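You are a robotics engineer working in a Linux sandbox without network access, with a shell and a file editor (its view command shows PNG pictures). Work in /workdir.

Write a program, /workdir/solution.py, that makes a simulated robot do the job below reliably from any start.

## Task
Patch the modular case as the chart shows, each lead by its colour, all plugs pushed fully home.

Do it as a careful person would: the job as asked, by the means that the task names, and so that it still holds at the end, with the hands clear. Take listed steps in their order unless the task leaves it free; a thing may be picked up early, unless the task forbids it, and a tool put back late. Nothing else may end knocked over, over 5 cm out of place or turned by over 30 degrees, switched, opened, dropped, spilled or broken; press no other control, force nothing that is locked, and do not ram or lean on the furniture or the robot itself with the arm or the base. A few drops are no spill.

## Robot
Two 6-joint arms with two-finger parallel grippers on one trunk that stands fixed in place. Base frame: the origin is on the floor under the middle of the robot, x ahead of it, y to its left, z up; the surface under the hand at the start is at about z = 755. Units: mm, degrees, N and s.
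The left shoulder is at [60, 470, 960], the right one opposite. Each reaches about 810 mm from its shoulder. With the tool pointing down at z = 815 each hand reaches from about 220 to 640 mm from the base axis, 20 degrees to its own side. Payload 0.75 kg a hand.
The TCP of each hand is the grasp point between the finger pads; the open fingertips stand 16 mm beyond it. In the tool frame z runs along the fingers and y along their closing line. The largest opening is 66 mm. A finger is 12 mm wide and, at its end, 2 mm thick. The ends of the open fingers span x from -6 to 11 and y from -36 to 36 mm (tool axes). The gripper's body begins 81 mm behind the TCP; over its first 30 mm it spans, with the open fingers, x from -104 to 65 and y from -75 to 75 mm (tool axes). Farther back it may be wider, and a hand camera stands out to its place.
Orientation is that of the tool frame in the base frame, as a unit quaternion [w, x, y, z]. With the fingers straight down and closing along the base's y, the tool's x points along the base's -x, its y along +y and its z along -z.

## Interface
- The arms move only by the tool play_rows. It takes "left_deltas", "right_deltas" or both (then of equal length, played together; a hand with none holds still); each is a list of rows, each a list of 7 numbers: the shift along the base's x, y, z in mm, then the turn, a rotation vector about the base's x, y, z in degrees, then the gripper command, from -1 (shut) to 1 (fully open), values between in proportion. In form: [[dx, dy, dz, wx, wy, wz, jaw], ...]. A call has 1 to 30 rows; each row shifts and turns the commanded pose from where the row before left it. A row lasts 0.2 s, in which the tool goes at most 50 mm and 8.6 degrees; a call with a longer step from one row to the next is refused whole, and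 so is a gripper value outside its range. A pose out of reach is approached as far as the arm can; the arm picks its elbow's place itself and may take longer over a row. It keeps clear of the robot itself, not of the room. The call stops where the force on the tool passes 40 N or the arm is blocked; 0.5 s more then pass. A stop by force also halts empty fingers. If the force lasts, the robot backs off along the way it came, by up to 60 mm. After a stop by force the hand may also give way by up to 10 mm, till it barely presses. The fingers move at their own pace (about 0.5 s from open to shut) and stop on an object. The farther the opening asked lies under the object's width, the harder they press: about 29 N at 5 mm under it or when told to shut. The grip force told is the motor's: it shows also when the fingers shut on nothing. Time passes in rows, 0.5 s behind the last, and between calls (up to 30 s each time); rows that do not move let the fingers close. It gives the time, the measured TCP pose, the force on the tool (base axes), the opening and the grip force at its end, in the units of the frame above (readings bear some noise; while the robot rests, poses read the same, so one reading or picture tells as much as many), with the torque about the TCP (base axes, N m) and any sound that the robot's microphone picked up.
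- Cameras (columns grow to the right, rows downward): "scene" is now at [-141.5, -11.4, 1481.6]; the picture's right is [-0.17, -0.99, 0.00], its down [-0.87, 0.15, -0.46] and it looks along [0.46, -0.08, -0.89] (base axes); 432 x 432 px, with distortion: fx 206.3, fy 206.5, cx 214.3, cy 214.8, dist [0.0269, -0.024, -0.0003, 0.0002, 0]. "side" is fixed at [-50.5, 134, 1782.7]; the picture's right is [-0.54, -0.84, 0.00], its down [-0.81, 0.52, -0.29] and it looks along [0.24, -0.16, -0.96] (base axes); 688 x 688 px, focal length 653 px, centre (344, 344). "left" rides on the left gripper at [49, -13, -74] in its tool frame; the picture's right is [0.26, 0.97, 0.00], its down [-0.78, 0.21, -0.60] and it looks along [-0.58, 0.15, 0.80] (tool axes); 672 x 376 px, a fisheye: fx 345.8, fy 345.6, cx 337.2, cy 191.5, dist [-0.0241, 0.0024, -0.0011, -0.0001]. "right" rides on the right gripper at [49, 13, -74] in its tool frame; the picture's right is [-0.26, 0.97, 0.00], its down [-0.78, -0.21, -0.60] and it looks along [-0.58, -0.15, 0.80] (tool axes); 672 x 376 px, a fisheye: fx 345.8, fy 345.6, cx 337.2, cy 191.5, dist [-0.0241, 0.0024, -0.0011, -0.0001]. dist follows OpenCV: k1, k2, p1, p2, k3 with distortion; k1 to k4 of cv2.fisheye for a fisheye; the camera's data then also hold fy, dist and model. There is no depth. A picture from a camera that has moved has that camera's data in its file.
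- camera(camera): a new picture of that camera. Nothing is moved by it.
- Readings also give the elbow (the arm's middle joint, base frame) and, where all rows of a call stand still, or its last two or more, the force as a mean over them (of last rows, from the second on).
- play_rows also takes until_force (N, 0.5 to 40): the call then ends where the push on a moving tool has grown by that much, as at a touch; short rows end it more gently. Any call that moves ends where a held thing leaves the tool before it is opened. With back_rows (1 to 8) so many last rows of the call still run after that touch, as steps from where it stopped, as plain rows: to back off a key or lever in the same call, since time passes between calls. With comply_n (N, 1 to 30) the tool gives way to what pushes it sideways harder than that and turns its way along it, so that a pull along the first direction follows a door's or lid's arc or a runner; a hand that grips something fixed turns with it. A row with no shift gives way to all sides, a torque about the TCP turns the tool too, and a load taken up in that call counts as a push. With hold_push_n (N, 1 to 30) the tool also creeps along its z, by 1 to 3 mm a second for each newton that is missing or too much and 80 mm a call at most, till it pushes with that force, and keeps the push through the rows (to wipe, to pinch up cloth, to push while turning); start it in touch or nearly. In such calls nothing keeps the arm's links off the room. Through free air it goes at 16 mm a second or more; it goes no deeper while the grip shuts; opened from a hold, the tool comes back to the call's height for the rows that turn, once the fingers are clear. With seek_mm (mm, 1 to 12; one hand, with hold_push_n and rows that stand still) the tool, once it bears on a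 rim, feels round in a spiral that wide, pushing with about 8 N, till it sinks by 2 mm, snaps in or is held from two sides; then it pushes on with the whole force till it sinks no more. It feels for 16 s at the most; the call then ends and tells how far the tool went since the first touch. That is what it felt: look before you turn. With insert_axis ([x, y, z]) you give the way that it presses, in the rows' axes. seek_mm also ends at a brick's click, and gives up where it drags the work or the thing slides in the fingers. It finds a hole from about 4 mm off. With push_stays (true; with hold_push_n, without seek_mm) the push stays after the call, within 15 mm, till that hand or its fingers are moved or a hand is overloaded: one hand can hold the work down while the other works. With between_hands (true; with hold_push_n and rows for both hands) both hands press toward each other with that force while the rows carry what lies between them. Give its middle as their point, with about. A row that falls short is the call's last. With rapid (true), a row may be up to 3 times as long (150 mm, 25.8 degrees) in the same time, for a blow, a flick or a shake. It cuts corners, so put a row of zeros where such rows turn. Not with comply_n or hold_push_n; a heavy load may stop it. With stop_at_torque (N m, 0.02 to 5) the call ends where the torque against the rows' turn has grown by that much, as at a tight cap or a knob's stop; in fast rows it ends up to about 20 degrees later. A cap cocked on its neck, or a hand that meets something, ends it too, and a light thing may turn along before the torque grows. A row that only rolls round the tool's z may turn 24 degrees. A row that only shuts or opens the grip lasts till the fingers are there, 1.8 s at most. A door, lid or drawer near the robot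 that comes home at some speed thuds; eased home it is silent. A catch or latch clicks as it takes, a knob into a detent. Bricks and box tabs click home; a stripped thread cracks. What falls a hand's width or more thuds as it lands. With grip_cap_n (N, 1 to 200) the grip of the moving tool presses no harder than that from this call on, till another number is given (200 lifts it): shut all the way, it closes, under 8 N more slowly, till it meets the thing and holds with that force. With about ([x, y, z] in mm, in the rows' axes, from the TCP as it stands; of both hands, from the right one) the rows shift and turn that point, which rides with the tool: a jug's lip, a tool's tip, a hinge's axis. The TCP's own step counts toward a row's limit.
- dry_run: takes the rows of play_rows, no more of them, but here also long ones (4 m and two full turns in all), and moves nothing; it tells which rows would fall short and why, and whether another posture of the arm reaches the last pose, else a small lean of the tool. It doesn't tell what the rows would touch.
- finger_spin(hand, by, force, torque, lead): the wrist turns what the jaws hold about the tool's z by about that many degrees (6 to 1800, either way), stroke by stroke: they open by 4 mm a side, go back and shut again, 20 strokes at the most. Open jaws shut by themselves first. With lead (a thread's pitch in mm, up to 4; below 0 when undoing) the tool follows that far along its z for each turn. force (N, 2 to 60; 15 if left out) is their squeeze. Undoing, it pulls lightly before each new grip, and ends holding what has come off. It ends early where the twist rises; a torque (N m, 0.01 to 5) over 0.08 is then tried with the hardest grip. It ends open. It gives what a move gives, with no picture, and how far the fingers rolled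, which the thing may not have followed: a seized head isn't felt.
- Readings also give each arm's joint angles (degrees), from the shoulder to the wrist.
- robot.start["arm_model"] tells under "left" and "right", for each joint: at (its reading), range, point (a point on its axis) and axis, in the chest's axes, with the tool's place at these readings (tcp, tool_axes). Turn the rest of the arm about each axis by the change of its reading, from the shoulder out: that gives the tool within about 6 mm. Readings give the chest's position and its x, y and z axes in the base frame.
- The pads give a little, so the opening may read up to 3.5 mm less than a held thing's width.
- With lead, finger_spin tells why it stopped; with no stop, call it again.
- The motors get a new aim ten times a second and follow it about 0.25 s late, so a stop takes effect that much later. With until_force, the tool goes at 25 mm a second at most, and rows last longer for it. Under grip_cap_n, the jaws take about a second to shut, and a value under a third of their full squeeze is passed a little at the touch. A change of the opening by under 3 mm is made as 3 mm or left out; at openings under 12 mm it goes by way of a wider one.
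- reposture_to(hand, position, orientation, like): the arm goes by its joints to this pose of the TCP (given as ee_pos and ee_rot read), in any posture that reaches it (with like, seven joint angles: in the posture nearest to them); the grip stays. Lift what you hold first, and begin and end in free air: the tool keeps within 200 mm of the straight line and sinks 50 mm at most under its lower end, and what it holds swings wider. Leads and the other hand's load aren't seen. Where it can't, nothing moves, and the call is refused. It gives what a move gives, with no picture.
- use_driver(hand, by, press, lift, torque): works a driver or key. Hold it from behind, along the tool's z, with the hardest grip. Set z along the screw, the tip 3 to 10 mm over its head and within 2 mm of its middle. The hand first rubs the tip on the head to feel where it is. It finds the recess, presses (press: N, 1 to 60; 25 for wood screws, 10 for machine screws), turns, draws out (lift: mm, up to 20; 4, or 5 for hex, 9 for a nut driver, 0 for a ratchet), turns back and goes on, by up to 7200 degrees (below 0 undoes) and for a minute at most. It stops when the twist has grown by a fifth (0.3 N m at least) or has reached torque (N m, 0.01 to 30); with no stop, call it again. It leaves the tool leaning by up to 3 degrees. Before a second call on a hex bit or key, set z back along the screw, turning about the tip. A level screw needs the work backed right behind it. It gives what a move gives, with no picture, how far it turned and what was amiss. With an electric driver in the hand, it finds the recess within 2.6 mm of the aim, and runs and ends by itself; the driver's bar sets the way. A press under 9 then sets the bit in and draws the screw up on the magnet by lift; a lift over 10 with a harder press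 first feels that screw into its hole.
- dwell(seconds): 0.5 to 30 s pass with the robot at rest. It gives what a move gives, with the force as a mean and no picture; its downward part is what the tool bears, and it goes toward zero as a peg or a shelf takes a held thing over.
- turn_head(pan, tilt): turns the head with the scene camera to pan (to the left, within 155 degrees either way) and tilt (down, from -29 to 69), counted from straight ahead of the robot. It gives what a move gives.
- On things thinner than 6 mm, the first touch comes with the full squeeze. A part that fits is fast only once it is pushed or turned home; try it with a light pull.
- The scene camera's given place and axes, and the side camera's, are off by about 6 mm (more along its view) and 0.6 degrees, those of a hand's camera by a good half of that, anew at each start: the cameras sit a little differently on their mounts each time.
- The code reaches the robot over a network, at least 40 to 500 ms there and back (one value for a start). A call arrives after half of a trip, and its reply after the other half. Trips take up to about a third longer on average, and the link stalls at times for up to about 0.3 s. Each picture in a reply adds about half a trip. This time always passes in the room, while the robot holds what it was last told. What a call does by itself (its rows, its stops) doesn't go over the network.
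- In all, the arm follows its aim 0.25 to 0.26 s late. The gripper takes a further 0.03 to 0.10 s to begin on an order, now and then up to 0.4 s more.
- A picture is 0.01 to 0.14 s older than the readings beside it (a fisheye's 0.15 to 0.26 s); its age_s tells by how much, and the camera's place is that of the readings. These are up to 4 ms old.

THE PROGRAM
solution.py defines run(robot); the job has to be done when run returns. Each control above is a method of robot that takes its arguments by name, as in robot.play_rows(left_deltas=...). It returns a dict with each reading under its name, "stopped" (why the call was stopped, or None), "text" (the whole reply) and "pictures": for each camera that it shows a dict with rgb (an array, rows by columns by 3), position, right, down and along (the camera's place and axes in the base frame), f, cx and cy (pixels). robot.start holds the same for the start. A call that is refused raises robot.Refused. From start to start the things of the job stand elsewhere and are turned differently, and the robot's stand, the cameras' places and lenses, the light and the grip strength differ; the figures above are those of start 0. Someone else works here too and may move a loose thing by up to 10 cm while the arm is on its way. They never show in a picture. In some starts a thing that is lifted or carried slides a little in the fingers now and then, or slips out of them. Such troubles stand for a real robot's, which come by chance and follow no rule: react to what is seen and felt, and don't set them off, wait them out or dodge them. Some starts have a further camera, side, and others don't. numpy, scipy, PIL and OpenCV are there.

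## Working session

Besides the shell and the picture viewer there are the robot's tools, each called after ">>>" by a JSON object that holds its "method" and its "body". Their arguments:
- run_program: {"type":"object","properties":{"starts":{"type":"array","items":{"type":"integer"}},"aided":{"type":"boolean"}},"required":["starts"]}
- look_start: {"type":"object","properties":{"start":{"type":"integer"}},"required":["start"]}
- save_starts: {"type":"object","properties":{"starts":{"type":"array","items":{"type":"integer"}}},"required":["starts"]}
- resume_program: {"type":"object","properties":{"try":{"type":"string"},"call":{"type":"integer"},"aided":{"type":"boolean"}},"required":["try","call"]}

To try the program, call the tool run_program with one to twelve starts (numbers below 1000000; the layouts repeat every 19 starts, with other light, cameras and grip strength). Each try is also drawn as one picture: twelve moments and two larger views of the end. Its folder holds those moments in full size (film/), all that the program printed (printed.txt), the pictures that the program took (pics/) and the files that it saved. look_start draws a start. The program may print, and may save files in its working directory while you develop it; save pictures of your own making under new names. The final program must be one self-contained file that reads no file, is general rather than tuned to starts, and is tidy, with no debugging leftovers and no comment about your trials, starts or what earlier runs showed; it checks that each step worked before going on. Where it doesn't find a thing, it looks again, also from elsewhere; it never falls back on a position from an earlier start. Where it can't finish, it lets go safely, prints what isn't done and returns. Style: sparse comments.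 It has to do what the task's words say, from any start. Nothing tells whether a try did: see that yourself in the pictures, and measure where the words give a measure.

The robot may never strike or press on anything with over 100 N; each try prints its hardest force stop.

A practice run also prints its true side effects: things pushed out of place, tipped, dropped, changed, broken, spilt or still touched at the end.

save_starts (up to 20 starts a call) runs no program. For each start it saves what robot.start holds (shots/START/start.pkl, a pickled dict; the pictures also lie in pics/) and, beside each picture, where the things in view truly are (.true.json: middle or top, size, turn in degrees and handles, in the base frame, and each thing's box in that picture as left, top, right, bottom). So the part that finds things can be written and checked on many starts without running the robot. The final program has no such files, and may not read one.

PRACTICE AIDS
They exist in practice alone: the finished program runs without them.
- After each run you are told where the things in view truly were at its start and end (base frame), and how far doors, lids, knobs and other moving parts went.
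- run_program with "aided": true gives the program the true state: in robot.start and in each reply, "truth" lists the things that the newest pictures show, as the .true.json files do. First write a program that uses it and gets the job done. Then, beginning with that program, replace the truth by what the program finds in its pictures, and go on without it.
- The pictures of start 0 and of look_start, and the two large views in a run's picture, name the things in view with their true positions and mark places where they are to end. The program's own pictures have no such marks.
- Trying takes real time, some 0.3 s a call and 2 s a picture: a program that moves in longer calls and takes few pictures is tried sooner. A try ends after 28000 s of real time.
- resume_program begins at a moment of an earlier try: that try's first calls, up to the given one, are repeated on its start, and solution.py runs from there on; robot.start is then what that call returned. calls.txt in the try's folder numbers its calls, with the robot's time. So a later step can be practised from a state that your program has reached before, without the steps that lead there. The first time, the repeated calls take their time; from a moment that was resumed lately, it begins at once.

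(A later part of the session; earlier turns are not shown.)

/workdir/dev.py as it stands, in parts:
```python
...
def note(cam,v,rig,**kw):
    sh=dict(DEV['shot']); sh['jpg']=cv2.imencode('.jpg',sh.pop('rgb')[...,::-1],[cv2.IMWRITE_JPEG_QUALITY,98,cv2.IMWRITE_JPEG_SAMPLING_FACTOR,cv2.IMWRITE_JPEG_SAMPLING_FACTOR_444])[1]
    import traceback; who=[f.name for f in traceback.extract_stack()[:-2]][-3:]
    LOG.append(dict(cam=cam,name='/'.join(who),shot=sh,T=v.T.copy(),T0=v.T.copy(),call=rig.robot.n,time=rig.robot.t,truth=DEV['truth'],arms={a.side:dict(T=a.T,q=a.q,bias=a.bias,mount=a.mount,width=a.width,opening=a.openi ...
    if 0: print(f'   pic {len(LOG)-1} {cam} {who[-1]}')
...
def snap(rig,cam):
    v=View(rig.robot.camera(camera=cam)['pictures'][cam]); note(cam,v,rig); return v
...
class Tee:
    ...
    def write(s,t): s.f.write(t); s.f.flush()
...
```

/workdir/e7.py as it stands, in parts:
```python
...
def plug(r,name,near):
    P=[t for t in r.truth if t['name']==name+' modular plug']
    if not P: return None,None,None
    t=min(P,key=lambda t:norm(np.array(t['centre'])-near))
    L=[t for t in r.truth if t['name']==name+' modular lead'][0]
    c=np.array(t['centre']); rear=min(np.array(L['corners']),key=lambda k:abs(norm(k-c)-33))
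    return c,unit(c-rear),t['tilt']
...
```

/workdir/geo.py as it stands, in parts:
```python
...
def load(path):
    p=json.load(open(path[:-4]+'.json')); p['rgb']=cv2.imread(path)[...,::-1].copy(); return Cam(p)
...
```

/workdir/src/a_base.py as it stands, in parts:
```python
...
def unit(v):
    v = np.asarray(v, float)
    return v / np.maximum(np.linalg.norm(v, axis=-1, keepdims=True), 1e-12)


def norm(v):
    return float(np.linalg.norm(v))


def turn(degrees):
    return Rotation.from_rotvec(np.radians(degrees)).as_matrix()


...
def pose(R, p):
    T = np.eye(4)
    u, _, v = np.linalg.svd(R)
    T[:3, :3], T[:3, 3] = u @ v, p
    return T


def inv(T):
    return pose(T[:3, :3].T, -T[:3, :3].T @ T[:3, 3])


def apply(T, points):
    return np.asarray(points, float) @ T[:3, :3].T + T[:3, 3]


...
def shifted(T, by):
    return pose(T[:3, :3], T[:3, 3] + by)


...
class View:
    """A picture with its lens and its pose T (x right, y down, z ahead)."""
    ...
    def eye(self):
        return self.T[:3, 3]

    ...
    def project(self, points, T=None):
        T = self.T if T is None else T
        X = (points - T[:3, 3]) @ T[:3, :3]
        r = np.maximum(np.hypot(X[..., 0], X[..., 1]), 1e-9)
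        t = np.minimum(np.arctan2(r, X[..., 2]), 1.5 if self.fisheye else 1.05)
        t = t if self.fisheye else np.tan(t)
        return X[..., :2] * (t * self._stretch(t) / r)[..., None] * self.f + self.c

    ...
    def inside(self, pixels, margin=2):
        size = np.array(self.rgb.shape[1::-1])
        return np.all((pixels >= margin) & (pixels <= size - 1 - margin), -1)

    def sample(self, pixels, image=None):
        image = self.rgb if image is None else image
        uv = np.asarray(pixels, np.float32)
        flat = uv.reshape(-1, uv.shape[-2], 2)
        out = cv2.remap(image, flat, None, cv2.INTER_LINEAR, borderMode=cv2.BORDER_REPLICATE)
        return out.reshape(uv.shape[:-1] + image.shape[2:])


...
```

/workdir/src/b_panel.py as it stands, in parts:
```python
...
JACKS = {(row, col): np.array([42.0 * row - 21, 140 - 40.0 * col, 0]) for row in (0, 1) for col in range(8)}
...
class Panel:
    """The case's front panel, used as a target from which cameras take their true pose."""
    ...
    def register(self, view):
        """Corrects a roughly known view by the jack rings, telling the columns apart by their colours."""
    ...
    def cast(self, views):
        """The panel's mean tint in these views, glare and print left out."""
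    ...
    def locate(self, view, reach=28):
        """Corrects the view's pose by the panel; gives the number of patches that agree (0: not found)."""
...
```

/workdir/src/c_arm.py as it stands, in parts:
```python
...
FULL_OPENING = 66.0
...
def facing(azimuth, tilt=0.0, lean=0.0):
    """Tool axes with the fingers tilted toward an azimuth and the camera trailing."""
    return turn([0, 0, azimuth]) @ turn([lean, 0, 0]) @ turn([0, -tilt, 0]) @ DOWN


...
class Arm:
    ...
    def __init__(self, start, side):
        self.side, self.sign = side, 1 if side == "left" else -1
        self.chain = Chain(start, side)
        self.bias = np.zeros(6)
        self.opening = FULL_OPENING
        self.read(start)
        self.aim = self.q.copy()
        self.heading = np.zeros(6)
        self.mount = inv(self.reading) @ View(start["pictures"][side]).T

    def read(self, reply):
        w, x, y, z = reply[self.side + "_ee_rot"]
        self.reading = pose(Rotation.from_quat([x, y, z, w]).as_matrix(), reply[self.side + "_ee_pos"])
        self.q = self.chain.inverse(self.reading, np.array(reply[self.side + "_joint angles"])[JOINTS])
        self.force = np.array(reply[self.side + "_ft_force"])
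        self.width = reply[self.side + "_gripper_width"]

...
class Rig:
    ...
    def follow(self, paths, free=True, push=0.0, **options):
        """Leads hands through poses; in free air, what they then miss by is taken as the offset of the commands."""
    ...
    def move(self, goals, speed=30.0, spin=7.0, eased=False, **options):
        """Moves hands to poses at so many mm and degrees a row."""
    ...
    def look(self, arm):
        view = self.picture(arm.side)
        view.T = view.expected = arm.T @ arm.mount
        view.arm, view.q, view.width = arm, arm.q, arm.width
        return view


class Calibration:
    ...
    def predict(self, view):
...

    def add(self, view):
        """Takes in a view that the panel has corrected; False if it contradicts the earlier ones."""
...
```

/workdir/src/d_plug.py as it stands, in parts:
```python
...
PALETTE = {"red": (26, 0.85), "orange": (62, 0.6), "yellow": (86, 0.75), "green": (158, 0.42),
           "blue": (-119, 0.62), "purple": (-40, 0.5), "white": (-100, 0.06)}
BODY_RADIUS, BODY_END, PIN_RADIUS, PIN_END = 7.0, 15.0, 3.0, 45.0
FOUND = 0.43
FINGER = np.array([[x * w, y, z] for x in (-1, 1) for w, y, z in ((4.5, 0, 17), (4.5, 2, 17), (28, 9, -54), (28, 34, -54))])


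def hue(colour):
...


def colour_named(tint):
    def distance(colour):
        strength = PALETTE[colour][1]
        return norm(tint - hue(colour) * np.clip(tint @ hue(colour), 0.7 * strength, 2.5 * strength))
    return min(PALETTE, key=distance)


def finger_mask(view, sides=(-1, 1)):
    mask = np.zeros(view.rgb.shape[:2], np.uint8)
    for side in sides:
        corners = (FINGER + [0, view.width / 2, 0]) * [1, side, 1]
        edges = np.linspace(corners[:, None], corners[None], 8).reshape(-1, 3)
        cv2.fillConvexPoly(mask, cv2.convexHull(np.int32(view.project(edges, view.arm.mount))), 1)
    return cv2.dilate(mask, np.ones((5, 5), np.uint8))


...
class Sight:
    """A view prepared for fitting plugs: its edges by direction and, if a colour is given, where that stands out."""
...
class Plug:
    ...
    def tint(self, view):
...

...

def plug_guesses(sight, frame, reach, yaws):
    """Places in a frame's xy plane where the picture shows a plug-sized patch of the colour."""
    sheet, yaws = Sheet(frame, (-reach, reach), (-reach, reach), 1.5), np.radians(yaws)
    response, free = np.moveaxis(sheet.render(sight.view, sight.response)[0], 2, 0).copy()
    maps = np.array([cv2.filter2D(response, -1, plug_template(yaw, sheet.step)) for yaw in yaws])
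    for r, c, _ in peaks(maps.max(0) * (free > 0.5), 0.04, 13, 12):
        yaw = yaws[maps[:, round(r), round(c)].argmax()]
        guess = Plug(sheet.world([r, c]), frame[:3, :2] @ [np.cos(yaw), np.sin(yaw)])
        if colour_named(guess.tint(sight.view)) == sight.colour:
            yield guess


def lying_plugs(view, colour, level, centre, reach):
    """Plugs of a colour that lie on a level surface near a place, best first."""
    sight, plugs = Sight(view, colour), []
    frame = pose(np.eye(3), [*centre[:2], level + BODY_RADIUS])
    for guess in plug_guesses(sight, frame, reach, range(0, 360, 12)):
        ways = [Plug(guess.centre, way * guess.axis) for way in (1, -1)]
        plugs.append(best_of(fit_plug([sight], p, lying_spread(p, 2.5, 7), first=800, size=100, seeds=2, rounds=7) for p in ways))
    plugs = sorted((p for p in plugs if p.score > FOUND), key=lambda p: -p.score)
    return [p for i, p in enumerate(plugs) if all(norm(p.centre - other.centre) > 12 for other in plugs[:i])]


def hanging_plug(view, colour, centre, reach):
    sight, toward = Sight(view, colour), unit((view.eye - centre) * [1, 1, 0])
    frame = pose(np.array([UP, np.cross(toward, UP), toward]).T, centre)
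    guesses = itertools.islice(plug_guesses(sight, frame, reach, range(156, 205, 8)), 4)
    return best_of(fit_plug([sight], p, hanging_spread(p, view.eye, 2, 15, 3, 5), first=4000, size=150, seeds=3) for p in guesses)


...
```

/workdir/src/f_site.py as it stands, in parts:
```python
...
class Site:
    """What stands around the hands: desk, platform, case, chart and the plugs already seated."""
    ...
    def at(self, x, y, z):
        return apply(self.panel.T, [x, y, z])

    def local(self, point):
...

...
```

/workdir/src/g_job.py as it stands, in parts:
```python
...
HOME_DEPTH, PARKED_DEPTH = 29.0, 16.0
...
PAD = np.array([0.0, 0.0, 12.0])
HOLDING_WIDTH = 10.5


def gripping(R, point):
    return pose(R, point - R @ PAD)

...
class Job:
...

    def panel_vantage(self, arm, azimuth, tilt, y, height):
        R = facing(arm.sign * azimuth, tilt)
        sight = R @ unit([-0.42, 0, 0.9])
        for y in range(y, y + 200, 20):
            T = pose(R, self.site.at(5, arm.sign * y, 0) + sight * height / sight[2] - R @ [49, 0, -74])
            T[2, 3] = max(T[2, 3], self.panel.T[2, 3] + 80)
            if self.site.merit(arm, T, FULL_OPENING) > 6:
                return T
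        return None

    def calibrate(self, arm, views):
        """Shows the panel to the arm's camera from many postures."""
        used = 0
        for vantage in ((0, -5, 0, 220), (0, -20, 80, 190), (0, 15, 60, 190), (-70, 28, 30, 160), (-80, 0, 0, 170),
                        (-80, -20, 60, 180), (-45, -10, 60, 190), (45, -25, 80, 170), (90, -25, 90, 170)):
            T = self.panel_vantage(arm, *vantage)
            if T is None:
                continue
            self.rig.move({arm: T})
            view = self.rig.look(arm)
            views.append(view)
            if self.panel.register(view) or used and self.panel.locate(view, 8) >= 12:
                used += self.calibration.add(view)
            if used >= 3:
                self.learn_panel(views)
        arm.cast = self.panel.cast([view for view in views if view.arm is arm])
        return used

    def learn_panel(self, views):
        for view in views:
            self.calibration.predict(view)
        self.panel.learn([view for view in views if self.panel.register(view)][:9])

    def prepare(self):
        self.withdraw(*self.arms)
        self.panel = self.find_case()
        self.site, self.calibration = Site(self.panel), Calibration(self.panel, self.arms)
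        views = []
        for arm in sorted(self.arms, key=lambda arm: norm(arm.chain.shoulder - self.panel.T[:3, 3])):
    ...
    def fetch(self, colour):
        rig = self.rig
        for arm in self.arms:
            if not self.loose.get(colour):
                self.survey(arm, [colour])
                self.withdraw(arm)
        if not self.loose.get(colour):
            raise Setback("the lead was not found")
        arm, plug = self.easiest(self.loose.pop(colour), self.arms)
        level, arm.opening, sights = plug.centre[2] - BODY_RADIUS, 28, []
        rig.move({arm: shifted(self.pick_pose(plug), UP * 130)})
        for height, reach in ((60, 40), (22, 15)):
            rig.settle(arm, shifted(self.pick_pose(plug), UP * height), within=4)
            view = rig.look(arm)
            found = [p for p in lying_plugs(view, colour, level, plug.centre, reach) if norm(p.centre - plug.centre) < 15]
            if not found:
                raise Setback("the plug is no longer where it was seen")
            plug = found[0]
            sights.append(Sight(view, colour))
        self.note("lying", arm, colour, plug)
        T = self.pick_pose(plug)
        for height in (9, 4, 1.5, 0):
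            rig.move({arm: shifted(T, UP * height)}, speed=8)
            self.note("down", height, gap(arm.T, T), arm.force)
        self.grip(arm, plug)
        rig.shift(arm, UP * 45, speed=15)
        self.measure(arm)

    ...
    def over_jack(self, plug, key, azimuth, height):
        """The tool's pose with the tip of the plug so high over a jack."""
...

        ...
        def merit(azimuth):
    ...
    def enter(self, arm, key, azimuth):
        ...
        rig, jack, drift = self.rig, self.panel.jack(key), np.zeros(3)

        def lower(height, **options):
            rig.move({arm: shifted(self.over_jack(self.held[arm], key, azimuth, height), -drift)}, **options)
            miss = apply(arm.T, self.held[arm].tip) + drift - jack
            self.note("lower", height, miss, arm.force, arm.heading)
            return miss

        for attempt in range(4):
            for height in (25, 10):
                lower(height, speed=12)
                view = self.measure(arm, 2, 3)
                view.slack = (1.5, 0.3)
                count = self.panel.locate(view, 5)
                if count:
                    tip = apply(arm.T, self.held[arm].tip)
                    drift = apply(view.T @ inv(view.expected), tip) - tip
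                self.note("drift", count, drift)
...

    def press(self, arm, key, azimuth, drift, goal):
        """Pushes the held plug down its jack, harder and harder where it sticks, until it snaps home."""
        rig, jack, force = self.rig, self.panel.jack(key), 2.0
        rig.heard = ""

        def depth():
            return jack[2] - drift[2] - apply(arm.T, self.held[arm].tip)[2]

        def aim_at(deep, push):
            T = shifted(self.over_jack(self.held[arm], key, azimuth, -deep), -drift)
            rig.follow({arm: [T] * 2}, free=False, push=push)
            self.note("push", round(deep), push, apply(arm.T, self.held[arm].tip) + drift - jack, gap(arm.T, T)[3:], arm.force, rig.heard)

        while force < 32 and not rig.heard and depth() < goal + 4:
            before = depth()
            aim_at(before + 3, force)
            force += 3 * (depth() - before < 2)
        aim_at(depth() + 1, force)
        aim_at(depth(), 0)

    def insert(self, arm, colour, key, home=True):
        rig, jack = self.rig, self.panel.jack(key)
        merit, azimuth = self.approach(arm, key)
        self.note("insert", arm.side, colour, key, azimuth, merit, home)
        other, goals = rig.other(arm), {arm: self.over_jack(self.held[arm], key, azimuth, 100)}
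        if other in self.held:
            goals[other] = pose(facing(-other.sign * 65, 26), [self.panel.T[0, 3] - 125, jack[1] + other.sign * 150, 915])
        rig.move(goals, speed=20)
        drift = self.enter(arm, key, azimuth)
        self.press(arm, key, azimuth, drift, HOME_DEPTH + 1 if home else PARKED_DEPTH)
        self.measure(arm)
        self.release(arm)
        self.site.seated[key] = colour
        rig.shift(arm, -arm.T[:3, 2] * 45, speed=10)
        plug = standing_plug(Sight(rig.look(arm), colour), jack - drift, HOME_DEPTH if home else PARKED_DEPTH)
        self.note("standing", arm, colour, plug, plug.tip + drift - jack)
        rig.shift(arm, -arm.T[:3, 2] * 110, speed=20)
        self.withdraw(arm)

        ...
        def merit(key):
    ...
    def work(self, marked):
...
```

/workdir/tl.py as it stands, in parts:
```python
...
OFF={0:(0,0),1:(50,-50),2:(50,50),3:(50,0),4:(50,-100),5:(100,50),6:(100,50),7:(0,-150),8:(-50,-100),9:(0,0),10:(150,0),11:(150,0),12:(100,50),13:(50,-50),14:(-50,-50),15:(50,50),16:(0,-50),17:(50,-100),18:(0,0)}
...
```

View /workdir/v/a.png

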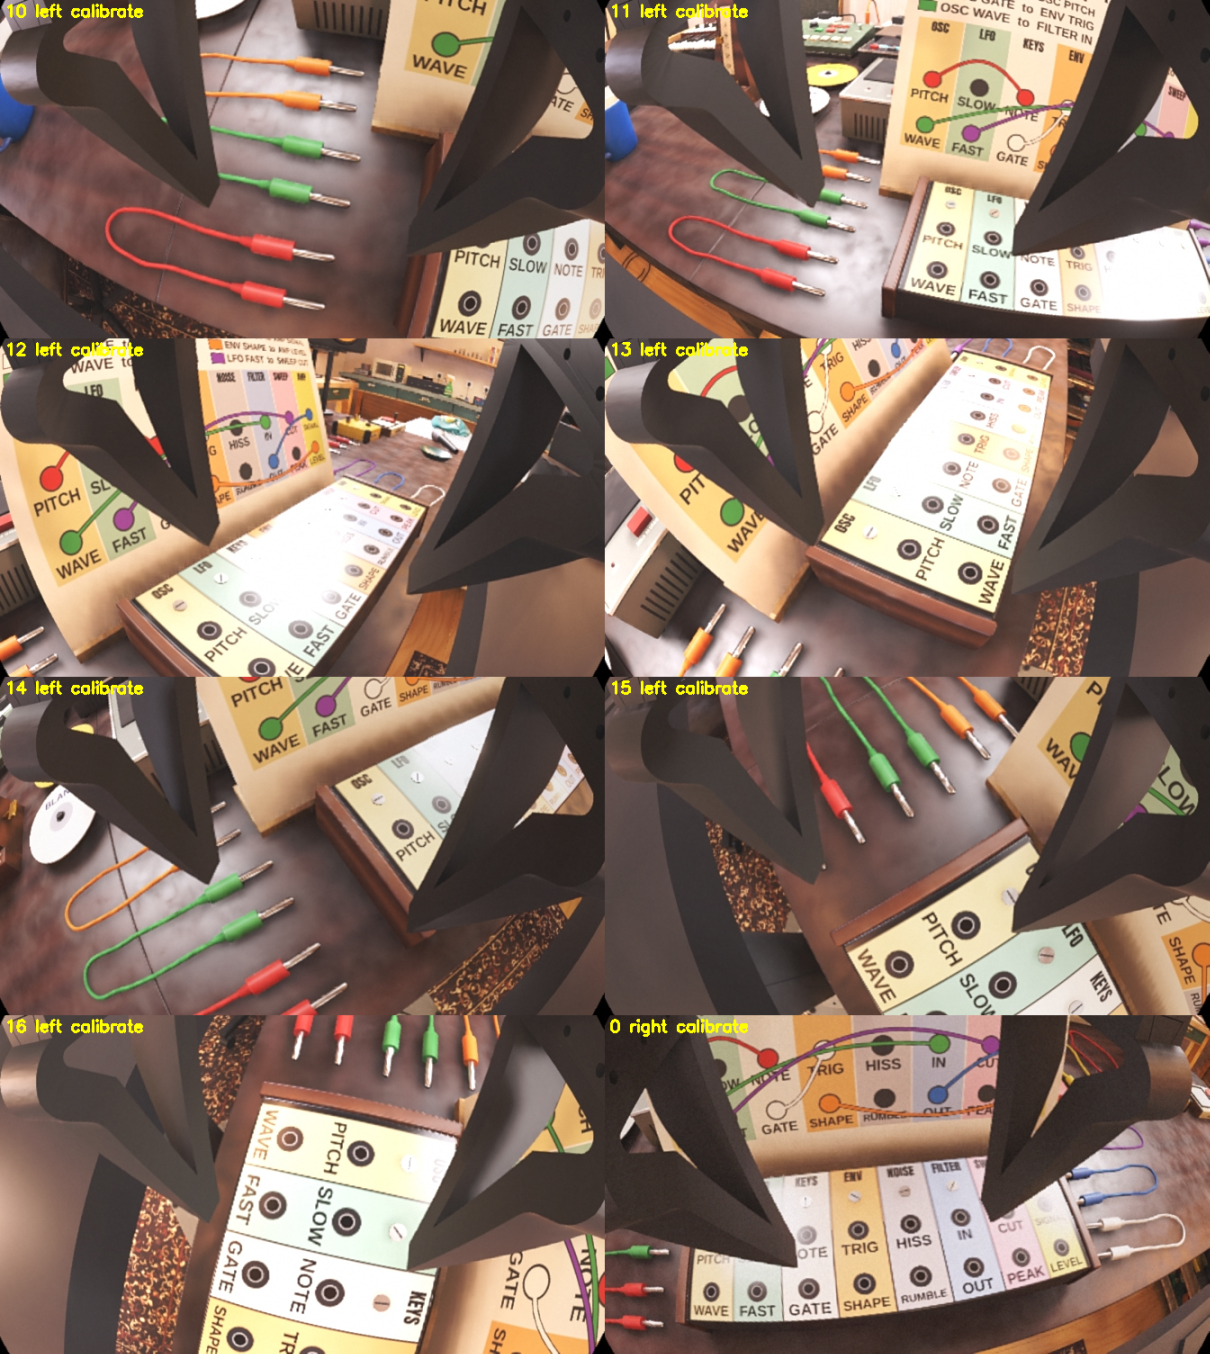

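```bash
cd /workdir && cat src/e_chart.py && python3 - <<'E'
s=open('src/d_plug.py').read()
a=s.index("def colour_named(tint):"); b=s.index("def finger_mask")
s=s[:a]+'''def colour_gap(tint, colour):
    strength = PALETTE[colour][1]
    return norm(tint - hue(colour) * np.clip(tint @ hue(colour), 0.7 * strength, 2.5 * strength))


def colour_named(tint):
    return min(PALETTE, key=lambda colour: colour_gap(tint, colour))


'''+s[b:]
s=s.replace('''def plug_guesses(sight, frame, reach, yaws):''','''def plug_guesses(sight, frame, reach, yaws, leeway):''')
s=s.replace('''        if colour_named(guess.tint(sight.view)) == sight.colour:
            yield guess''','''        tint = guess.tint(sight.view)
        if colour_gap(tint, sight.colour) <= colour_gap(tint, colour_named(tint)) + leeway:
            yield guess''')
s=s.replace("def lying_plugs(view, colour, level, centre, reach):","def lying_plugs(view, colour, level, centre, reach, leeway=0.0):")
s=s.replace("range(0, 360, 12)):","range(0, 360, 12), leeway):").replace("range(156, 205, 8)), 4)","range(156, 205, 8), SHADE), 4)")
s=s.replace("FOUND = 0.43\n","FOUND = 0.43\nSHADE = 0.25  # how far a hand's shadow can shift a tint\n")
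open('src/d_plug.py','w').write(s)

s=open('src/c_arm.py').read()
s=s.replace('''        self.mount = inv(self.reading) @ View(start["pictures"][side]).T
''','''        self.lens = View(start["pictures"][side])
        self.lens.arm, self.lens.width = self, FULL_OPENING
        self.mount = inv(self.reading) @ self.lens.T
''')
open('src/c_arm.py','w').write(s)

s=open('src/g_job.py').read()
a=s.index("    def panel_vantage("); b=s.index("    def learn_panel(")
s=s[:a]+'''    def panel_vantage(self, arm, azimuth, tilt, y, height):
        """A pose close to the one described that the arm reaches and from which it sees enough jacks."""
        jacks, hidden = apply(self.panel.T, list(JACKS.values())), finger_mask(arm.lens)
        for lean, aside in itertools.product((0, 12, 24), range(y, y + 120, 20)):
            R = turn([-arm.sign * lean, 0, 0]) @ facing(arm.sign * azimuth, tilt)
            sight = R @ unit([-0.42, 0, 0.9])
            T = pose(R, self.site.at(5, arm.sign * aside, 0) + sight * height / sight[2] - R @ [49, 0, -74])
            T[2, 3] = max(T[2, 3], self.panel.T[2, 3] + 80)
            pixels = arm.lens.project(jacks, T @ arm.mount)
            seen = arm.lens.inside(pixels, 15) & (arm.lens.sample(pixels[None], hidden)[0] == 0)
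            if seen.sum() >= 8 and self.site.merit(arm, T, FULL_OPENING) > 6:
                return T
        return None

    def calibrate(self, arm, views):
        """Shows the panel to the arm's camera from many postures; gives how many views were of use."""
        used, unused = 0, []
        for vantage in VANTAGES:
            T = self.panel_vantage(arm, *vantage)
            if T is None:
                continue
            self.rig.move({arm: T})
            views.append(self.rig.look(arm))
            if self.panel.register(views[-1]) and self.calibration.add(views[-1]):
                used += 1
            else:
                unused.append(views[-1])
        self.learn_panel(views)
        for view in unused if used else ():
            self.calibration.predict(view)
            used += (self.panel.register(view) or self.panel.locate(view, 8) >= 10) and self.calibration.add(view)
        for view in views:
            self.calibration.predict(view)
        arm.cast = self.panel.cast([view for view in views if view.arm is arm])
        self.note("calibrated", arm.side, used, len(unused), len(views), arm.bias, np.sqrt(np.diag(self.calibration.P))[6 + 12 * self.arms.index(arm):][:6])
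        return used

'''+s[b:]
s=s.replace('''HOLDING_WIDTH = 10.5
''','''HOLDING_WIDTH = 10.5
# Looks at the panel, as the left arm takes them: azimuth, tilt, offset from the middle, height.
VANTAGES = ((0, -5, 0, 220), (0, -20, 80, 190), (0, 15, 60, 190), (-70, 28, 30, 160), (-80, 0, 0, 170),
            (-80, -20, 60, 180), (-45, -10, 60, 190), (45, -25, 80, 170), (90, -25, 90, 170))
''')
s=s.replace('''        for height, reach in ((60, 40), (22, 15)):''','''        for height, reach in ((60, 40), (22, 15)):''')
s=s.replace("lying_plugs(view, colour, level, plug.centre, reach) if","lying_plugs(view, colour, level, plug.centre, reach, SHADE) if")
s=s.replace("level, arm.opening, sights = plug.centre[2] - BODY_RADIUS, 28, []","level, arm.opening = plug.centre[2] - BODY_RADIUS, 28").replace("            sights.append(Sight(view, colour))\n        self.note(\"lying\"","        self.note(\"lying\"")
a=s.index("    def press("); b=s.index("    def insert(")
s=s[:a]+'''    def press(self, arm, key, azimuth, drift, home):
        """Pushes the held plug down its jack; to bring it home, harder and harder where it sticks, until it snaps."""
        rig, jack, force = self.rig, self.panel.jack(key), 2.0
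        deepest, hardest = (HOME_DEPTH + 7, 32) if home else (PARKED_DEPTH - 1, 6)

        def depth():
            return jack[2] - drift[2] - apply(arm.T, self.held[arm].tip)[2]

        def aim_at(deep, push):
            T = shifted(self.over_jack(self.held[arm], key, azimuth, -deep), -drift)
            rig.follow({arm: [T] * 2}, free=False, push=push)
            self.note("push", round(deep), push, apply(arm.T, self.held[arm].tip) + drift - jack, arm.force, rig.heard)

        rig.heard = ""
        while force < hardest and depth() < deepest and "snap" not in rig.heard:
            before = depth()
            aim_at(before + 3, force)
            force += 3 * (depth() - before < 2)
        if home:
            aim_at(depth() + 1, min(force + 5, 28))
        aim_at(depth(), 0)

'''+s[b:]
s=s.replace("self.press(arm, key, azimuth, drift, HOME_DEPTH + 1 if home else PARKED_DEPTH)","self.press(arm, key, azimuth, drift, home)")
s=s.replace("for attempt in range(4):\n            for height in (25, 10):","for attempt in range(6):\n            for height in (10,) if attempt else (25, 10):")
open('src/g_job.py','w').write(s)
E
cat > e15.py <<'E'
def main(j):
    j.marked=marked=j.prepare(); print(marked,j.panel.T[:3,3])
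    print({c:[round(p.score,2) for p in P] for c,P in j.loose.items()})
    try: j.work(marked)
    finally: snap(j.rig,'scene')
E
./mk.sh dev.py e15.py
cat > t25.py <<'E'
from tl import *
class Rb: pass
for s in (0,7,8,10,12,4):
    r=Rb(); r.start=pickle.load(open(f'shots/{s}/start.pkl','rb')); j=Job(r)
    j.panel=Panel(pose(np.eye(3),[307+OFF[s][0],-50+OFF[s][1],806]),View(r.start['pictures']['scene'])); j.site=Site(j.panel)
    for arm in j.arms:
        print(s,arm.side,[None if T is None else tuple(j.site.local(T[:3,3]).round().astype(int).tolist()) for T in (j.panel_vantage(arm,*v) for v in VANTAGES)])
E
python3 t25.py
```

```text
# The chart's frame: origin amid its two rows of dots, x up the sheet, y to the left, z toward the reader.
DOTS = {(row, col): np.array([47.0 * (row - 0.5), 47.5 * (3.5 - col), 0]) for row, col in JACKS}
DOT_RADIUS = 9.2
CHART_BEHIND_CASE = pose(turn([0, -68, 0]), [138, 0, 54])
CHART_HALF_WIDTH, CHART_TOP = 212.0, 180.0


def fit_chart(sights, case):
    guess = case @ CHART_BEHIND_CASE
    dots = np.array(list(DOTS.values()))
    sights = sorted(sights, key=lambda s: -s[0].sample(s[0].project(apply(guess, dots))[None], s[1])[..., 3].sum())
    sights = [s for arm in {s[0].arm for s in sights} for s in [s for s in sights if s[0].arm is arm][:3]]
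    around = np.radians(np.arange(22.5, 360, 45))
    ring = np.stack([np.cos(around), np.sin(around), 0 * around], 1)
    spread = np.array([6, 12, 9, 2.3, 1.2, 0.9])

    def rate(z, tolerance):
        steps, band_mm = z * spread, np.clip(tolerance, 1.2, 5)
        rims = [(dots[:, None] + ring * (DOT_RADIUS + k * band_mm)).reshape(-1, 3) for k in (-1, 1)]
        rims = [apply(guess, rim @ turn(steps[:, 3:]).transpose(0, 2, 1) + steps[:, None, :3]) for rim in rims]
        scores = []
        for view, image in sights:
            inner, outer = (view.sample(view.project(rim), image) for rim in rims)
            strong, seen = np.linalg.norm((inner - outer)[..., :3], axis=-1), inner[..., 3] * outer[..., 3]
            scores.append((seen * strong / (strong + 0.2)).sum(1) / (seen.sum(1) + 10))
        return np.mean(scores, 0)

    step = search(rate, spread * [1, 1, 0.5, 0.5, 0.3, 1], first=2500, size=120, seeds=2, rounds=10)[1] * spread
    return guess @ pose(turn(step[3:]), step[:3])


def read_chart(views, case):
    """The chart's frame, and the jacks whose dots bear each colour."""
    sights = [(view, features(view)) for view in views]
    chart = fit_chart(sights, case)

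    def median_look(points):
        looks = np.concatenate([view.sample(view.project(apply(chart, points))[None], image)[0] for view, image in sights])
        looks = looks[looks[:, 3] > 0.99]
        return np.median(looks[:, :3], 0) if len(looks) >= len(points) else np.full(3, np.nan)

    disc = np.array([[x, y, 0] for x in range(-6, 7, 2) for y in range(-6, 7, 2) if np.hypot(x, y) < 7])
    paper = {key: median_look(dot + np.array([[x, y, 0] for x in (0, 8, 14) for y in (-17, -14, 14, 17)]))
             for key, dot in DOTS.items()}
    cast = np.nanmean(list(paper.values()), 0)[1:]
    marked = {}
    for key, dot in DOTS.items():
        look = median_look(dot + disc)
        if np.isfinite(look + paper[key]).all():
            colour = colour_named(look[1:] - cast)
            if colour != "white" or look[0] > paper[key][0] - 0.25:
                marked.setdefault(colour, []).append(key)
    return chart, marked
0 left [(-33, 40, 142), (9, 80, 104), (-88, 60, 131), (-41, 156, 118), (0, 30, 96), (6, 95, 94), (-6, 71, 109), (14, 128, 86), (5, 142, 84)]
0 right [(-33, 0, 142), (9, -80, 104), (-88, -60, 131), (-41, -156, 118), (0, -30, 96), (6, -55, 94), (-6, -71, 109), (14, -128, 86), (5, -142, 84)]
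7 left [(-35, 131, 144), (9, 182, 106), (-88, 140, 131), (-41, 156, 118), (-2, 144, 108), (5, 166, 109), (-13, 136, 126), (14, 128, 86), (5, 142, 84)]
7 right [(-33, 0, 142), (9, -80, 104), (-88, -60, 131), (-41, -156, 118), (0, -30, 96), (6, -55, 94), (-6, -71, 109), (14, -128, 86), (5, -142, 84)]
8 left [(-35, 71, 144), (9, 140, 104), (-88, 80, 131), (-41, 156, 118), (0, 110, 96), (6, 137, 100), (-8, 98, 116), (14, 128, 86), (5, 142, 84)]
8 right [(-33, 0, 142), (9, -80, 104), (-88, -60, 131), (-41, -156, 118), (0, -30, 96), (6, -55, 94), (-6, -71, 109), (14, -128, 86), (5, -142, 84)]
10 left [(-35, 91, 144), (9, 182, 106), (-88, 60, 131), (-41, 156, 118), (0, 130, 96), (6, 177, 100), (-8, 138, 116), (14, 128, 86), (5, 142, 84)]
10 right [(-33, -40, 142), (9, -120, 104), (-88, -60, 131), (-41, -156, 118), (0, -30, 96), (6, -115, 94), (-6, -71, 109), (14, -128, 86), (5, -142, 84)]
12 left [(-33, 40, 142), (9, 100, 104), (-88, 60, 131), (-41, 156, 118), (0, 30, 96), (6, 115, 94), (-6, 71, 109), (14, 128, 86), (5, 142, 84)]
12 right [(-33, -40, 142), (9, -100, 104), (-88, -60, 131), (-41, -156, 118), (0, -30, 96), (6, -115, 94), (-6, -71, 109), (14, -128, 86), (5, -142, 84)]
4 left [(-35, 111, 144), (9, 162, 106), (-88, 100, 131), (-41, 156, 118), (-2, 104, 108), (5, 146, 109), (-13, 136, 126), (14, 128, 86), (5, 142, 84)]
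4 right [(-33, 0, 142), (9, -80, 104), (-88, -60, 131), (-41, -156, 118), (0, -30, 96), (6, -55, 94), (-6, -71, 109), (14, -128, 86), (5, -142, 84)]
```

>>> {"method": "run_program", "body": {"starts": [0,7,12,10,8,3], "aided": true}}

```text
start 0: the program ran to its end; ended at 696 s after 576 calls; force stops 2, the hardest at 42 N; side effects: mod green a is still touched; mod green b is still touched; picture: runs/016_start0/film.png
truly, at the start (base frame, mm): red modular lead middle [273.0, 301.0, 758.0]; red modular plug middle [271.0, 194.0, 762.0], turned 57.0 degrees; red modular plug middle [307.0, 199.0, 762.0], turned -180.0 degrees; white modular lead middle [267.0, -413.0, 758.0]; white modular plug middle [254.0, -306.0, 762.0], turned 143.0 degrees; white modular plug middle [290.0, -308.0, 762.0], turned 36.0 degrees; green modular lead middle [360.0, 297.0, 758.0]; green modular plug middle [342.0, 190.0, 762.0], turned 11.0 degrees; green modular plug middle [378.0, 190.0, 762.0], turned 167.0 degrees; blue modular lead middle [336.0, -408.0, 758.0]; blue modular plug middle [328.0, -301.0, 762.0], turned 159.0 degrees; blue modular plug middle [364.0, -304.0, 762.0], turned 50.0 degrees; orange modular lead middle [434.0, 315.0, 758.0]; orange modular plug middle [416.0, 209.0, 762.0], turned 12.0 degrees; orange modular plug middle [452.0, 208.0, 762.0], turned 173.0 degrees; purple modular lead middle [434.0, -417.0, 758.0]
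truly, at the end (base frame, mm): red modular lead middle [273.0, 301.0, 758.0]; red modular plug middle [271.0, 194.0, 762.0], turned 57.0 degrees; red modular plug middle [307.0, 199.0, 762.0], turned -180.0 degrees; white modular lead middle [304.0, -10.0, 913.0]; white modular plug middle [287.0, 10.0, 812.0], turned -134.0 degrees; white modular plug middle [329.0, -30.0, 812.0], turned 92.0 degrees; green modular lead middle [267.0, -47.0, 931.0]; green modular plug middle [184.0, 35.0, 895.0], turned 127.0 degrees; green modular plug middle [311.0, -113.0, 886.0], turned 84.0 degrees; blue modular lead middle [353.0, -129.0, 837.0]; blue modular plug middle [329.0, -190.0, 812.0], turned 72.0 degrees; blue modular plug middle [287.0, -110.0, 812.0], turned -26.0 degrees; orange modular lead middle [326.0, -121.0, 833.0]; orange modular plug middle [287.0, -190.0, 812.0], turned 7.0 degrees; orange modular plug middle [287.0, -30.0, 812.0], turned 119.0 degrees; purple modular lead middle [434.0, -417.0, 758.0]
SETBACK the plug is not seen in the fingers sim 694.9 wall 1498

start 7: the program ran to its end; ended at 515 s after 383 calls; force stops 0; side effects: mod orange b is still touched; mod orange lead is still touched; picture: runs/016_start7/film.png
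truly, at the start (base frame, mm): red modular lead middle [274.0, 157.0, 758.0]; red modular plug middle [261.0, 50.0, 762.0], turned 148.0 degrees; red modular plug middle [297.0, 52.0, 762.0], turned 174.0 degrees; white modular lead middle [277.0, -555.0, 758.0]; white modular plug middle [272.0, -448.0, 762.0], turned 149.0 degrees; white modular plug middle [308.0, -452.0, 762.0], turned 20.0 degrees; green modular lead middle [360.0, 156.0, 758.0]; green modular plug middle [340.0, 50.0, 762.0], turned 11.0 degrees; green modular plug middle [376.0, 49.0, 762.0], turned 166.0 degrees; blue modular lead middle [360.0, -546.0, 758.0]; blue modular plug middle [342.0, -440.0, 762.0], turned 165.0 degrees; blue modular plug middle [378.0, -440.0, 762.0], turned 18.0 degrees; orange modular lead middle [434.0, 165.0, 758.0]; orange modular plug middle [416.0, 59.0, 762.0], turned 12.0 degrees; orange modular plug middle [452.0, 58.0, 762.0], turned 173.0 degrees; purple modular lead middle [434.0, -567.0, 758.0]
truly, at the end (base frame, mm): red modular lead middle [274.0, 157.0, 758.0]; red modular plug middle [261.0, 50.0, 762.0], turned 148.0 degrees; red modular plug middle [297.0, 52.0, 762.0], turned 174.0 degrees; white modular lead middle [277.0, -555.0, 758.0]; white modular plug middle [272.0, -448.0, 762.0], turned 149.0 degrees; white modular plug middle [308.0, -452.0, 762.0], turned 20.0 degrees; green modular lead middle [360.0, 156.0, 758.0]; green modular plug middle [340.0, 50.0, 762.0], turned 24.0 degrees; green modular plug middle [375.0, 49.0, 762.0], turned 154.0 degrees; blue modular lead middle [360.0, -546.0, 758.0]; blue modular plug middle [342.0, -440.0, 762.0], turned 171.0 degrees; blue modular plug middle [378.0, -440.0, 762.0],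 turned 18.0 degrees; orange modular lead middle [286.0, -226.0, 935.0]; orange modular plug middle [276.0, -215.0, 812.0], turned -4.0 degrees; orange modular plug middle [311.0, -231.0, 941.0], turned 55.0 degrees; purple modular lead middle [434.0, -567.0, 758.0]
SETBACK the plug is not seen in the fingers sim 513.8 wall 1111

start 12: the program ran to its end; ended at 244 s after 126 calls; force stops 0; side effects: none; picture: runs/016_start12/film.png
truly, at the start (base frame, mm): red modular lead middle [361.0, 382.0, 758.0]; red modular plug middle [347.0, 276.0, 762.0], turned 55.0 degrees; red modular plug middle [383.0, 277.0, 762.0], turned 173.0 degrees; white modular lead middle [362.0, -367.0, 758.0]; white modular plug middle [350.0, -260.0, 762.0], turned 152.0 degrees; white modular plug middle [386.0, -262.0, 762.0], turned 23.0 degrees; green modular lead middle [479.0, 378.0, 758.0]; green modular plug middle [446.0, 275.0, 762.0], turned 10.0 degrees; green modular plug middle [482.0, 270.0, 762.0], turned 152.0 degrees; blue modular lead middle [466.0, -348.0, 758.0]; blue modular plug middle [437.0, -245.0, 762.0], turned 169.0 degrees; blue modular plug middle [473.0, -241.0, 762.0], turned 28.0 degrees; orange modular lead middle [534.0, 365.0, 758.0]; orange modular plug middle [516.0, 259.0, 762.0], turned 13.0 degrees; orange modular plug middle [552.0, 258.0, 762.0], turned 172.0 degrees; purple modular lead middle [534.0, -367.0, 758.0]
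truly, at the end (base frame, mm): red modular lead middle [361.0, 382.0, 758.0]; red modular plug middle [347.0, 276.0, 762.0], turned 55.0 degrees; red modular plug middle [383.0, 277.0, 762.0], turned 173.0 degrees; white modular lead middle [362.0, -367.0, 758.0]; white modular plug middle [350.0, -260.0, 762.0], turned 152.0 degrees; white modular plug middle [386.0, -262.0, 762.0], turned 23.0 degrees; green modular lead middle [479.0, 378.0, 758.0]; green modular plug middle [446.0, 275.0, 762.0], turned 10.0 degrees; green modular plug middle [482.0, 270.0, 762.0], turned 152.0 degrees; blue modular lead middle [466.0, -348.0, 758.0]; blue modular plug middle [437.0, -245.0, 762.0], turned 169.0 degrees; blue modular plug middle [473.0, -241.0, 762.0], turned 28.0 degrees; orange modular lead middle [534.0, 365.0, 758.0]; orange modular plug middle [516.0, 259.0, 762.0], turned 13.0 degrees; orange modular plug middle [552.0, 258.0, 762.0], turned 172.0 degrees; purple modular lead middle [534.0, -367.0, 758.0]
SETBACK the plug is no longer where it was seen sim 242.6 wall 215

start 10: the program ran to its end; ended at 195 s after 148 calls; force stops 2, the hardest at 63 N; side effects: mod orange a is still touched; mod orange b is still touched; picture: runs/016_start10/film.png
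truly, at the start (base frame, mm): red modular lead middle [452.0, 293.0, 758.0]; red modular plug middle [412.0, 193.0, 762.0], turned 32.0 degrees; red modular plug middle [447.0, 185.0, 762.0], turned 160.0 degrees; white modular lead middle [434.0, -397.0, 758.0]; white modular plug middle [410.0, -292.0, 762.0], turned 127.0 degrees; white modular plug middle [446.0, -291.0, 762.0], turned 8.0 degrees; green modular lead middle [508.0, 315.0, 758.0]; green modular plug middle [488.0, 209.0, 762.0], turned 11.0 degrees; green modular plug middle [524.0, 208.0, 762.0], turned 165.0 degrees; blue modular lead middle [505.0, -437.0, 758.0]; blue modular plug middle [487.0, -335.0, 762.0], turned 7.0 degrees; blue modular plug middle [524.0, -327.0, 762.0], turned 161.0 degrees; orange modular lead middle [584.0, 315.0, 758.0]; orange modular plug middle [566.0, 209.0, 762.0], turned 12.0 degrees; orange modular plug middle [602.0, 208.0, 762.0], turned 173.0 degrees; purple modular lead middle [584.0, -417.0, 758.0]
truly, at the end (base frame, mm): red modular lead middle [452.0, 293.0, 758.0]; red modular plug middle [412.0, 193.0, 762.0], turned 32.0 degrees; red modular plug middle [447.0, 185.0, 762.0], turned 160.0 degrees; white modular lead middle [434.0, -397.0, 758.0]; white modular plug middle [410.0, -292.0, 762.0], turned 127.0 degrees; white modular plug middle [446.0, -291.0, 762.0], turned 8.0 degrees; green modular lead middle [508.0, 315.0, 758.0]; green modular plug middle [488.0, 209.0, 762.0], turned 166.0 degrees; green modular plug middle [523.0, 208.0, 762.0], turned 167.0 degrees; blue modular lead middle [505.0, -437.0, 758.0]; blue modular plug middle [487.0, -335.0, 762.0], turned 7.0 degrees; blue modular plug middle [524.0, -327.0, 762.0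], turned 161.0 degrees; orange modular lead middle [376.0, -110.0, 933.0]; orange modular plug middle [318.0, -187.0, 888.0], turned -35.0 degrees; orange modular plug middle [423.0, -42.0, 816.0], turned 98.0 degrees; purple modular lead middle [584.0, -417.0, 758.0]
SETBACK the robot stopped: stopped in row 3 (left hand): the force on the tool passed its limit at 40 N (the readings are from after the stop); the commanded pose is now the measured one sim 194.7 wall 296

start 8: the program ran to its end; ended at 273 s after 202 calls; force stops 1, the hardest at 41 N; side effects: mod orange a is still touched; picture: runs/016_start8/film.png
truly, at the start (base frame, mm): red modular lead middle [237.0, 187.0, 758.0]; red modular plug middle [216.0, 81.0, 762.0], turned 52.0 degrees; red modular plug middle [252.0, 80.0, 762.0], turned 170.0 degrees; white modular lead middle [213.0, -485.0, 758.0]; white modular plug middle [204.0, -377.0, 762.0], turned 151.0 degrees; white modular plug middle [240.0, -380.0, 762.0], turned 22.0 degrees; green modular lead middle [294.0, 225.0, 758.0]; green modular plug middle [295.0, 117.0, 762.0], turned 22.0 degrees; green modular plug middle [330.0, 123.0, 762.0], turned 176.0 degrees; blue modular lead middle [311.0, -498.0, 758.0]; blue modular plug middle [286.0, -393.0, 762.0], turned 165.0 degrees; blue modular plug middle [322.0, -391.0, 762.0], turned 24.0 degrees; orange modular lead middle [384.0, 215.0, 758.0]; orange modular plug middle [366.0, 109.0, 762.0], turned 12.0 degrees; orange modular plug middle [402.0, 108.0, 762.0], turned 173.0 degrees; purple modular lead middle [384.0, -517.0, 758.0]
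truly, at the end (base frame, mm): red modular lead middle [237.0, 187.0, 758.0]; red modular plug middle [216.0, 81.0, 762.0], turned 52.0 degrees; red modular plug middle [252.0, 80.0, 762.0], turned 170.0 degrees; white modular lead middle [213.0, -485.0, 758.0]; white modular plug middle [204.0, -377.0, 762.0], turned 151.0 degrees; white modular plug middle [240.0, -380.0, 762.0], turned 22.0 degrees; green modular lead middle [294.0, 225.0, 758.0]; green modular plug middle [295.0, 117.0, 762.0], turned 22.0 degrees; green modular plug middle [328.0, 122.0, 762.0], turned -173.0 degrees; blue modular lead middle [311.0, -498.0, 758.0]; blue modular plug middle [286.0, -393.0, 762.0], turned 165.0 degrees; blue modular plug middle [322.0, -391.0, 762.0], turned 24.0 degrees; orange modular lead middle [143.0, -87.0, 874.0]; orange modular plug middle [87.0, -144.0, 840.0], turned -137.0 degrees; orange modular plug middle [237.0, -130.0, 822.0], turned 101.0 degrees; purple modular lead middle [384.0, -517.0, 758.0]
SETBACK the lead was not found sim 273.4 wall 414

start 3: the program ran to its end; ended at 218 s after 162 calls; force stops 2, the hardest at 40 N; side effects: mod orange a is still touched; picture: runs/016_start3/film.png
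truly, at the start (base frame, mm): red modular lead middle [330.0, 329.0, 758.0]; red modular plug middle [314.0, 222.0, 762.0], turned 54.0 degrees; red modular plug middle [350.0, 223.0, 762.0], turned 173.0 degrees; white modular lead middle [318.0, -441.0, 758.0]; white modular plug middle [317.0, -334.0, 762.0], turned 147.0 degrees; white modular plug middle [352.0, -339.0, 762.0], turned 18.0 degrees; green modular lead middle [422.0, 334.0, 758.0]; green modular plug middle [395.0, 229.0, 762.0], turned 8.0 degrees; green modular plug middle [431.0, 226.0, 762.0], turned 161.0 degrees; blue modular lead middle [401.0, -437.0, 758.0]; blue modular plug middle [390.0, -330.0, 762.0], turned 159.0 degrees; blue modular plug middle [426.0, -333.0, 762.0], turned 19.0 degrees; orange modular lead middle [484.0, 315.0, 758.0]; orange modular plug middle [466.0, 209.0, 762.0], turned 12.0 degrees; orange modular plug middle [502.0, 208.0, 762.0], turned 173.0 degrees; purple modular lead middle [484.0, -417.0, 758.0]
truly, at the end (base frame, mm): red modular lead middle [330.0, 329.0, 758.0]; red modular plug middle [314.0, 222.0, 762.0], turned 54.0 degrees; red modular plug middle [350.0, 223.0, 762.0], turned 173.0 degrees; white modular lead middle [318.0, -441.0, 758.0]; white modular plug middle [317.0, -334.0, 762.0], turned 147.0 degrees; white modular plug middle [352.0, -339.0, 762.0], turned 18.0 degrees; green modular lead middle [421.0, 334.0, 758.0]; green modular plug middle [395.0, 229.0, 762.0], turned 8.0 degrees; green modular plug middle [431.0, 226.0, 762.0], turned 96.0 degrees; blue modular lead middle [401.0, -437.0, 758.0]; blue modular plug middle [390.0, -330.0, 762.0], turned 159.0 degrees; blue modular plug middle [426.0, -333.0, 762.0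], turned 19.0 degrees; orange modular lead middle [274.0, -110.0, 979.0]; orange modular plug middle [202.0, -13.0, 1115.0], turned -87.0 degrees; orange modular plug middle [336.0, -188.0, 833.0], turned -127.0 degrees; purple modular lead middle [484.0, -417.0, 758.0]
SETBACK the robot stopped: stopped in row 4 (left hand): the force on the tool passed its limit at 40 N (the readings are from after the stop); the commanded pose is now the measured one sim 218.2 wall 323
```

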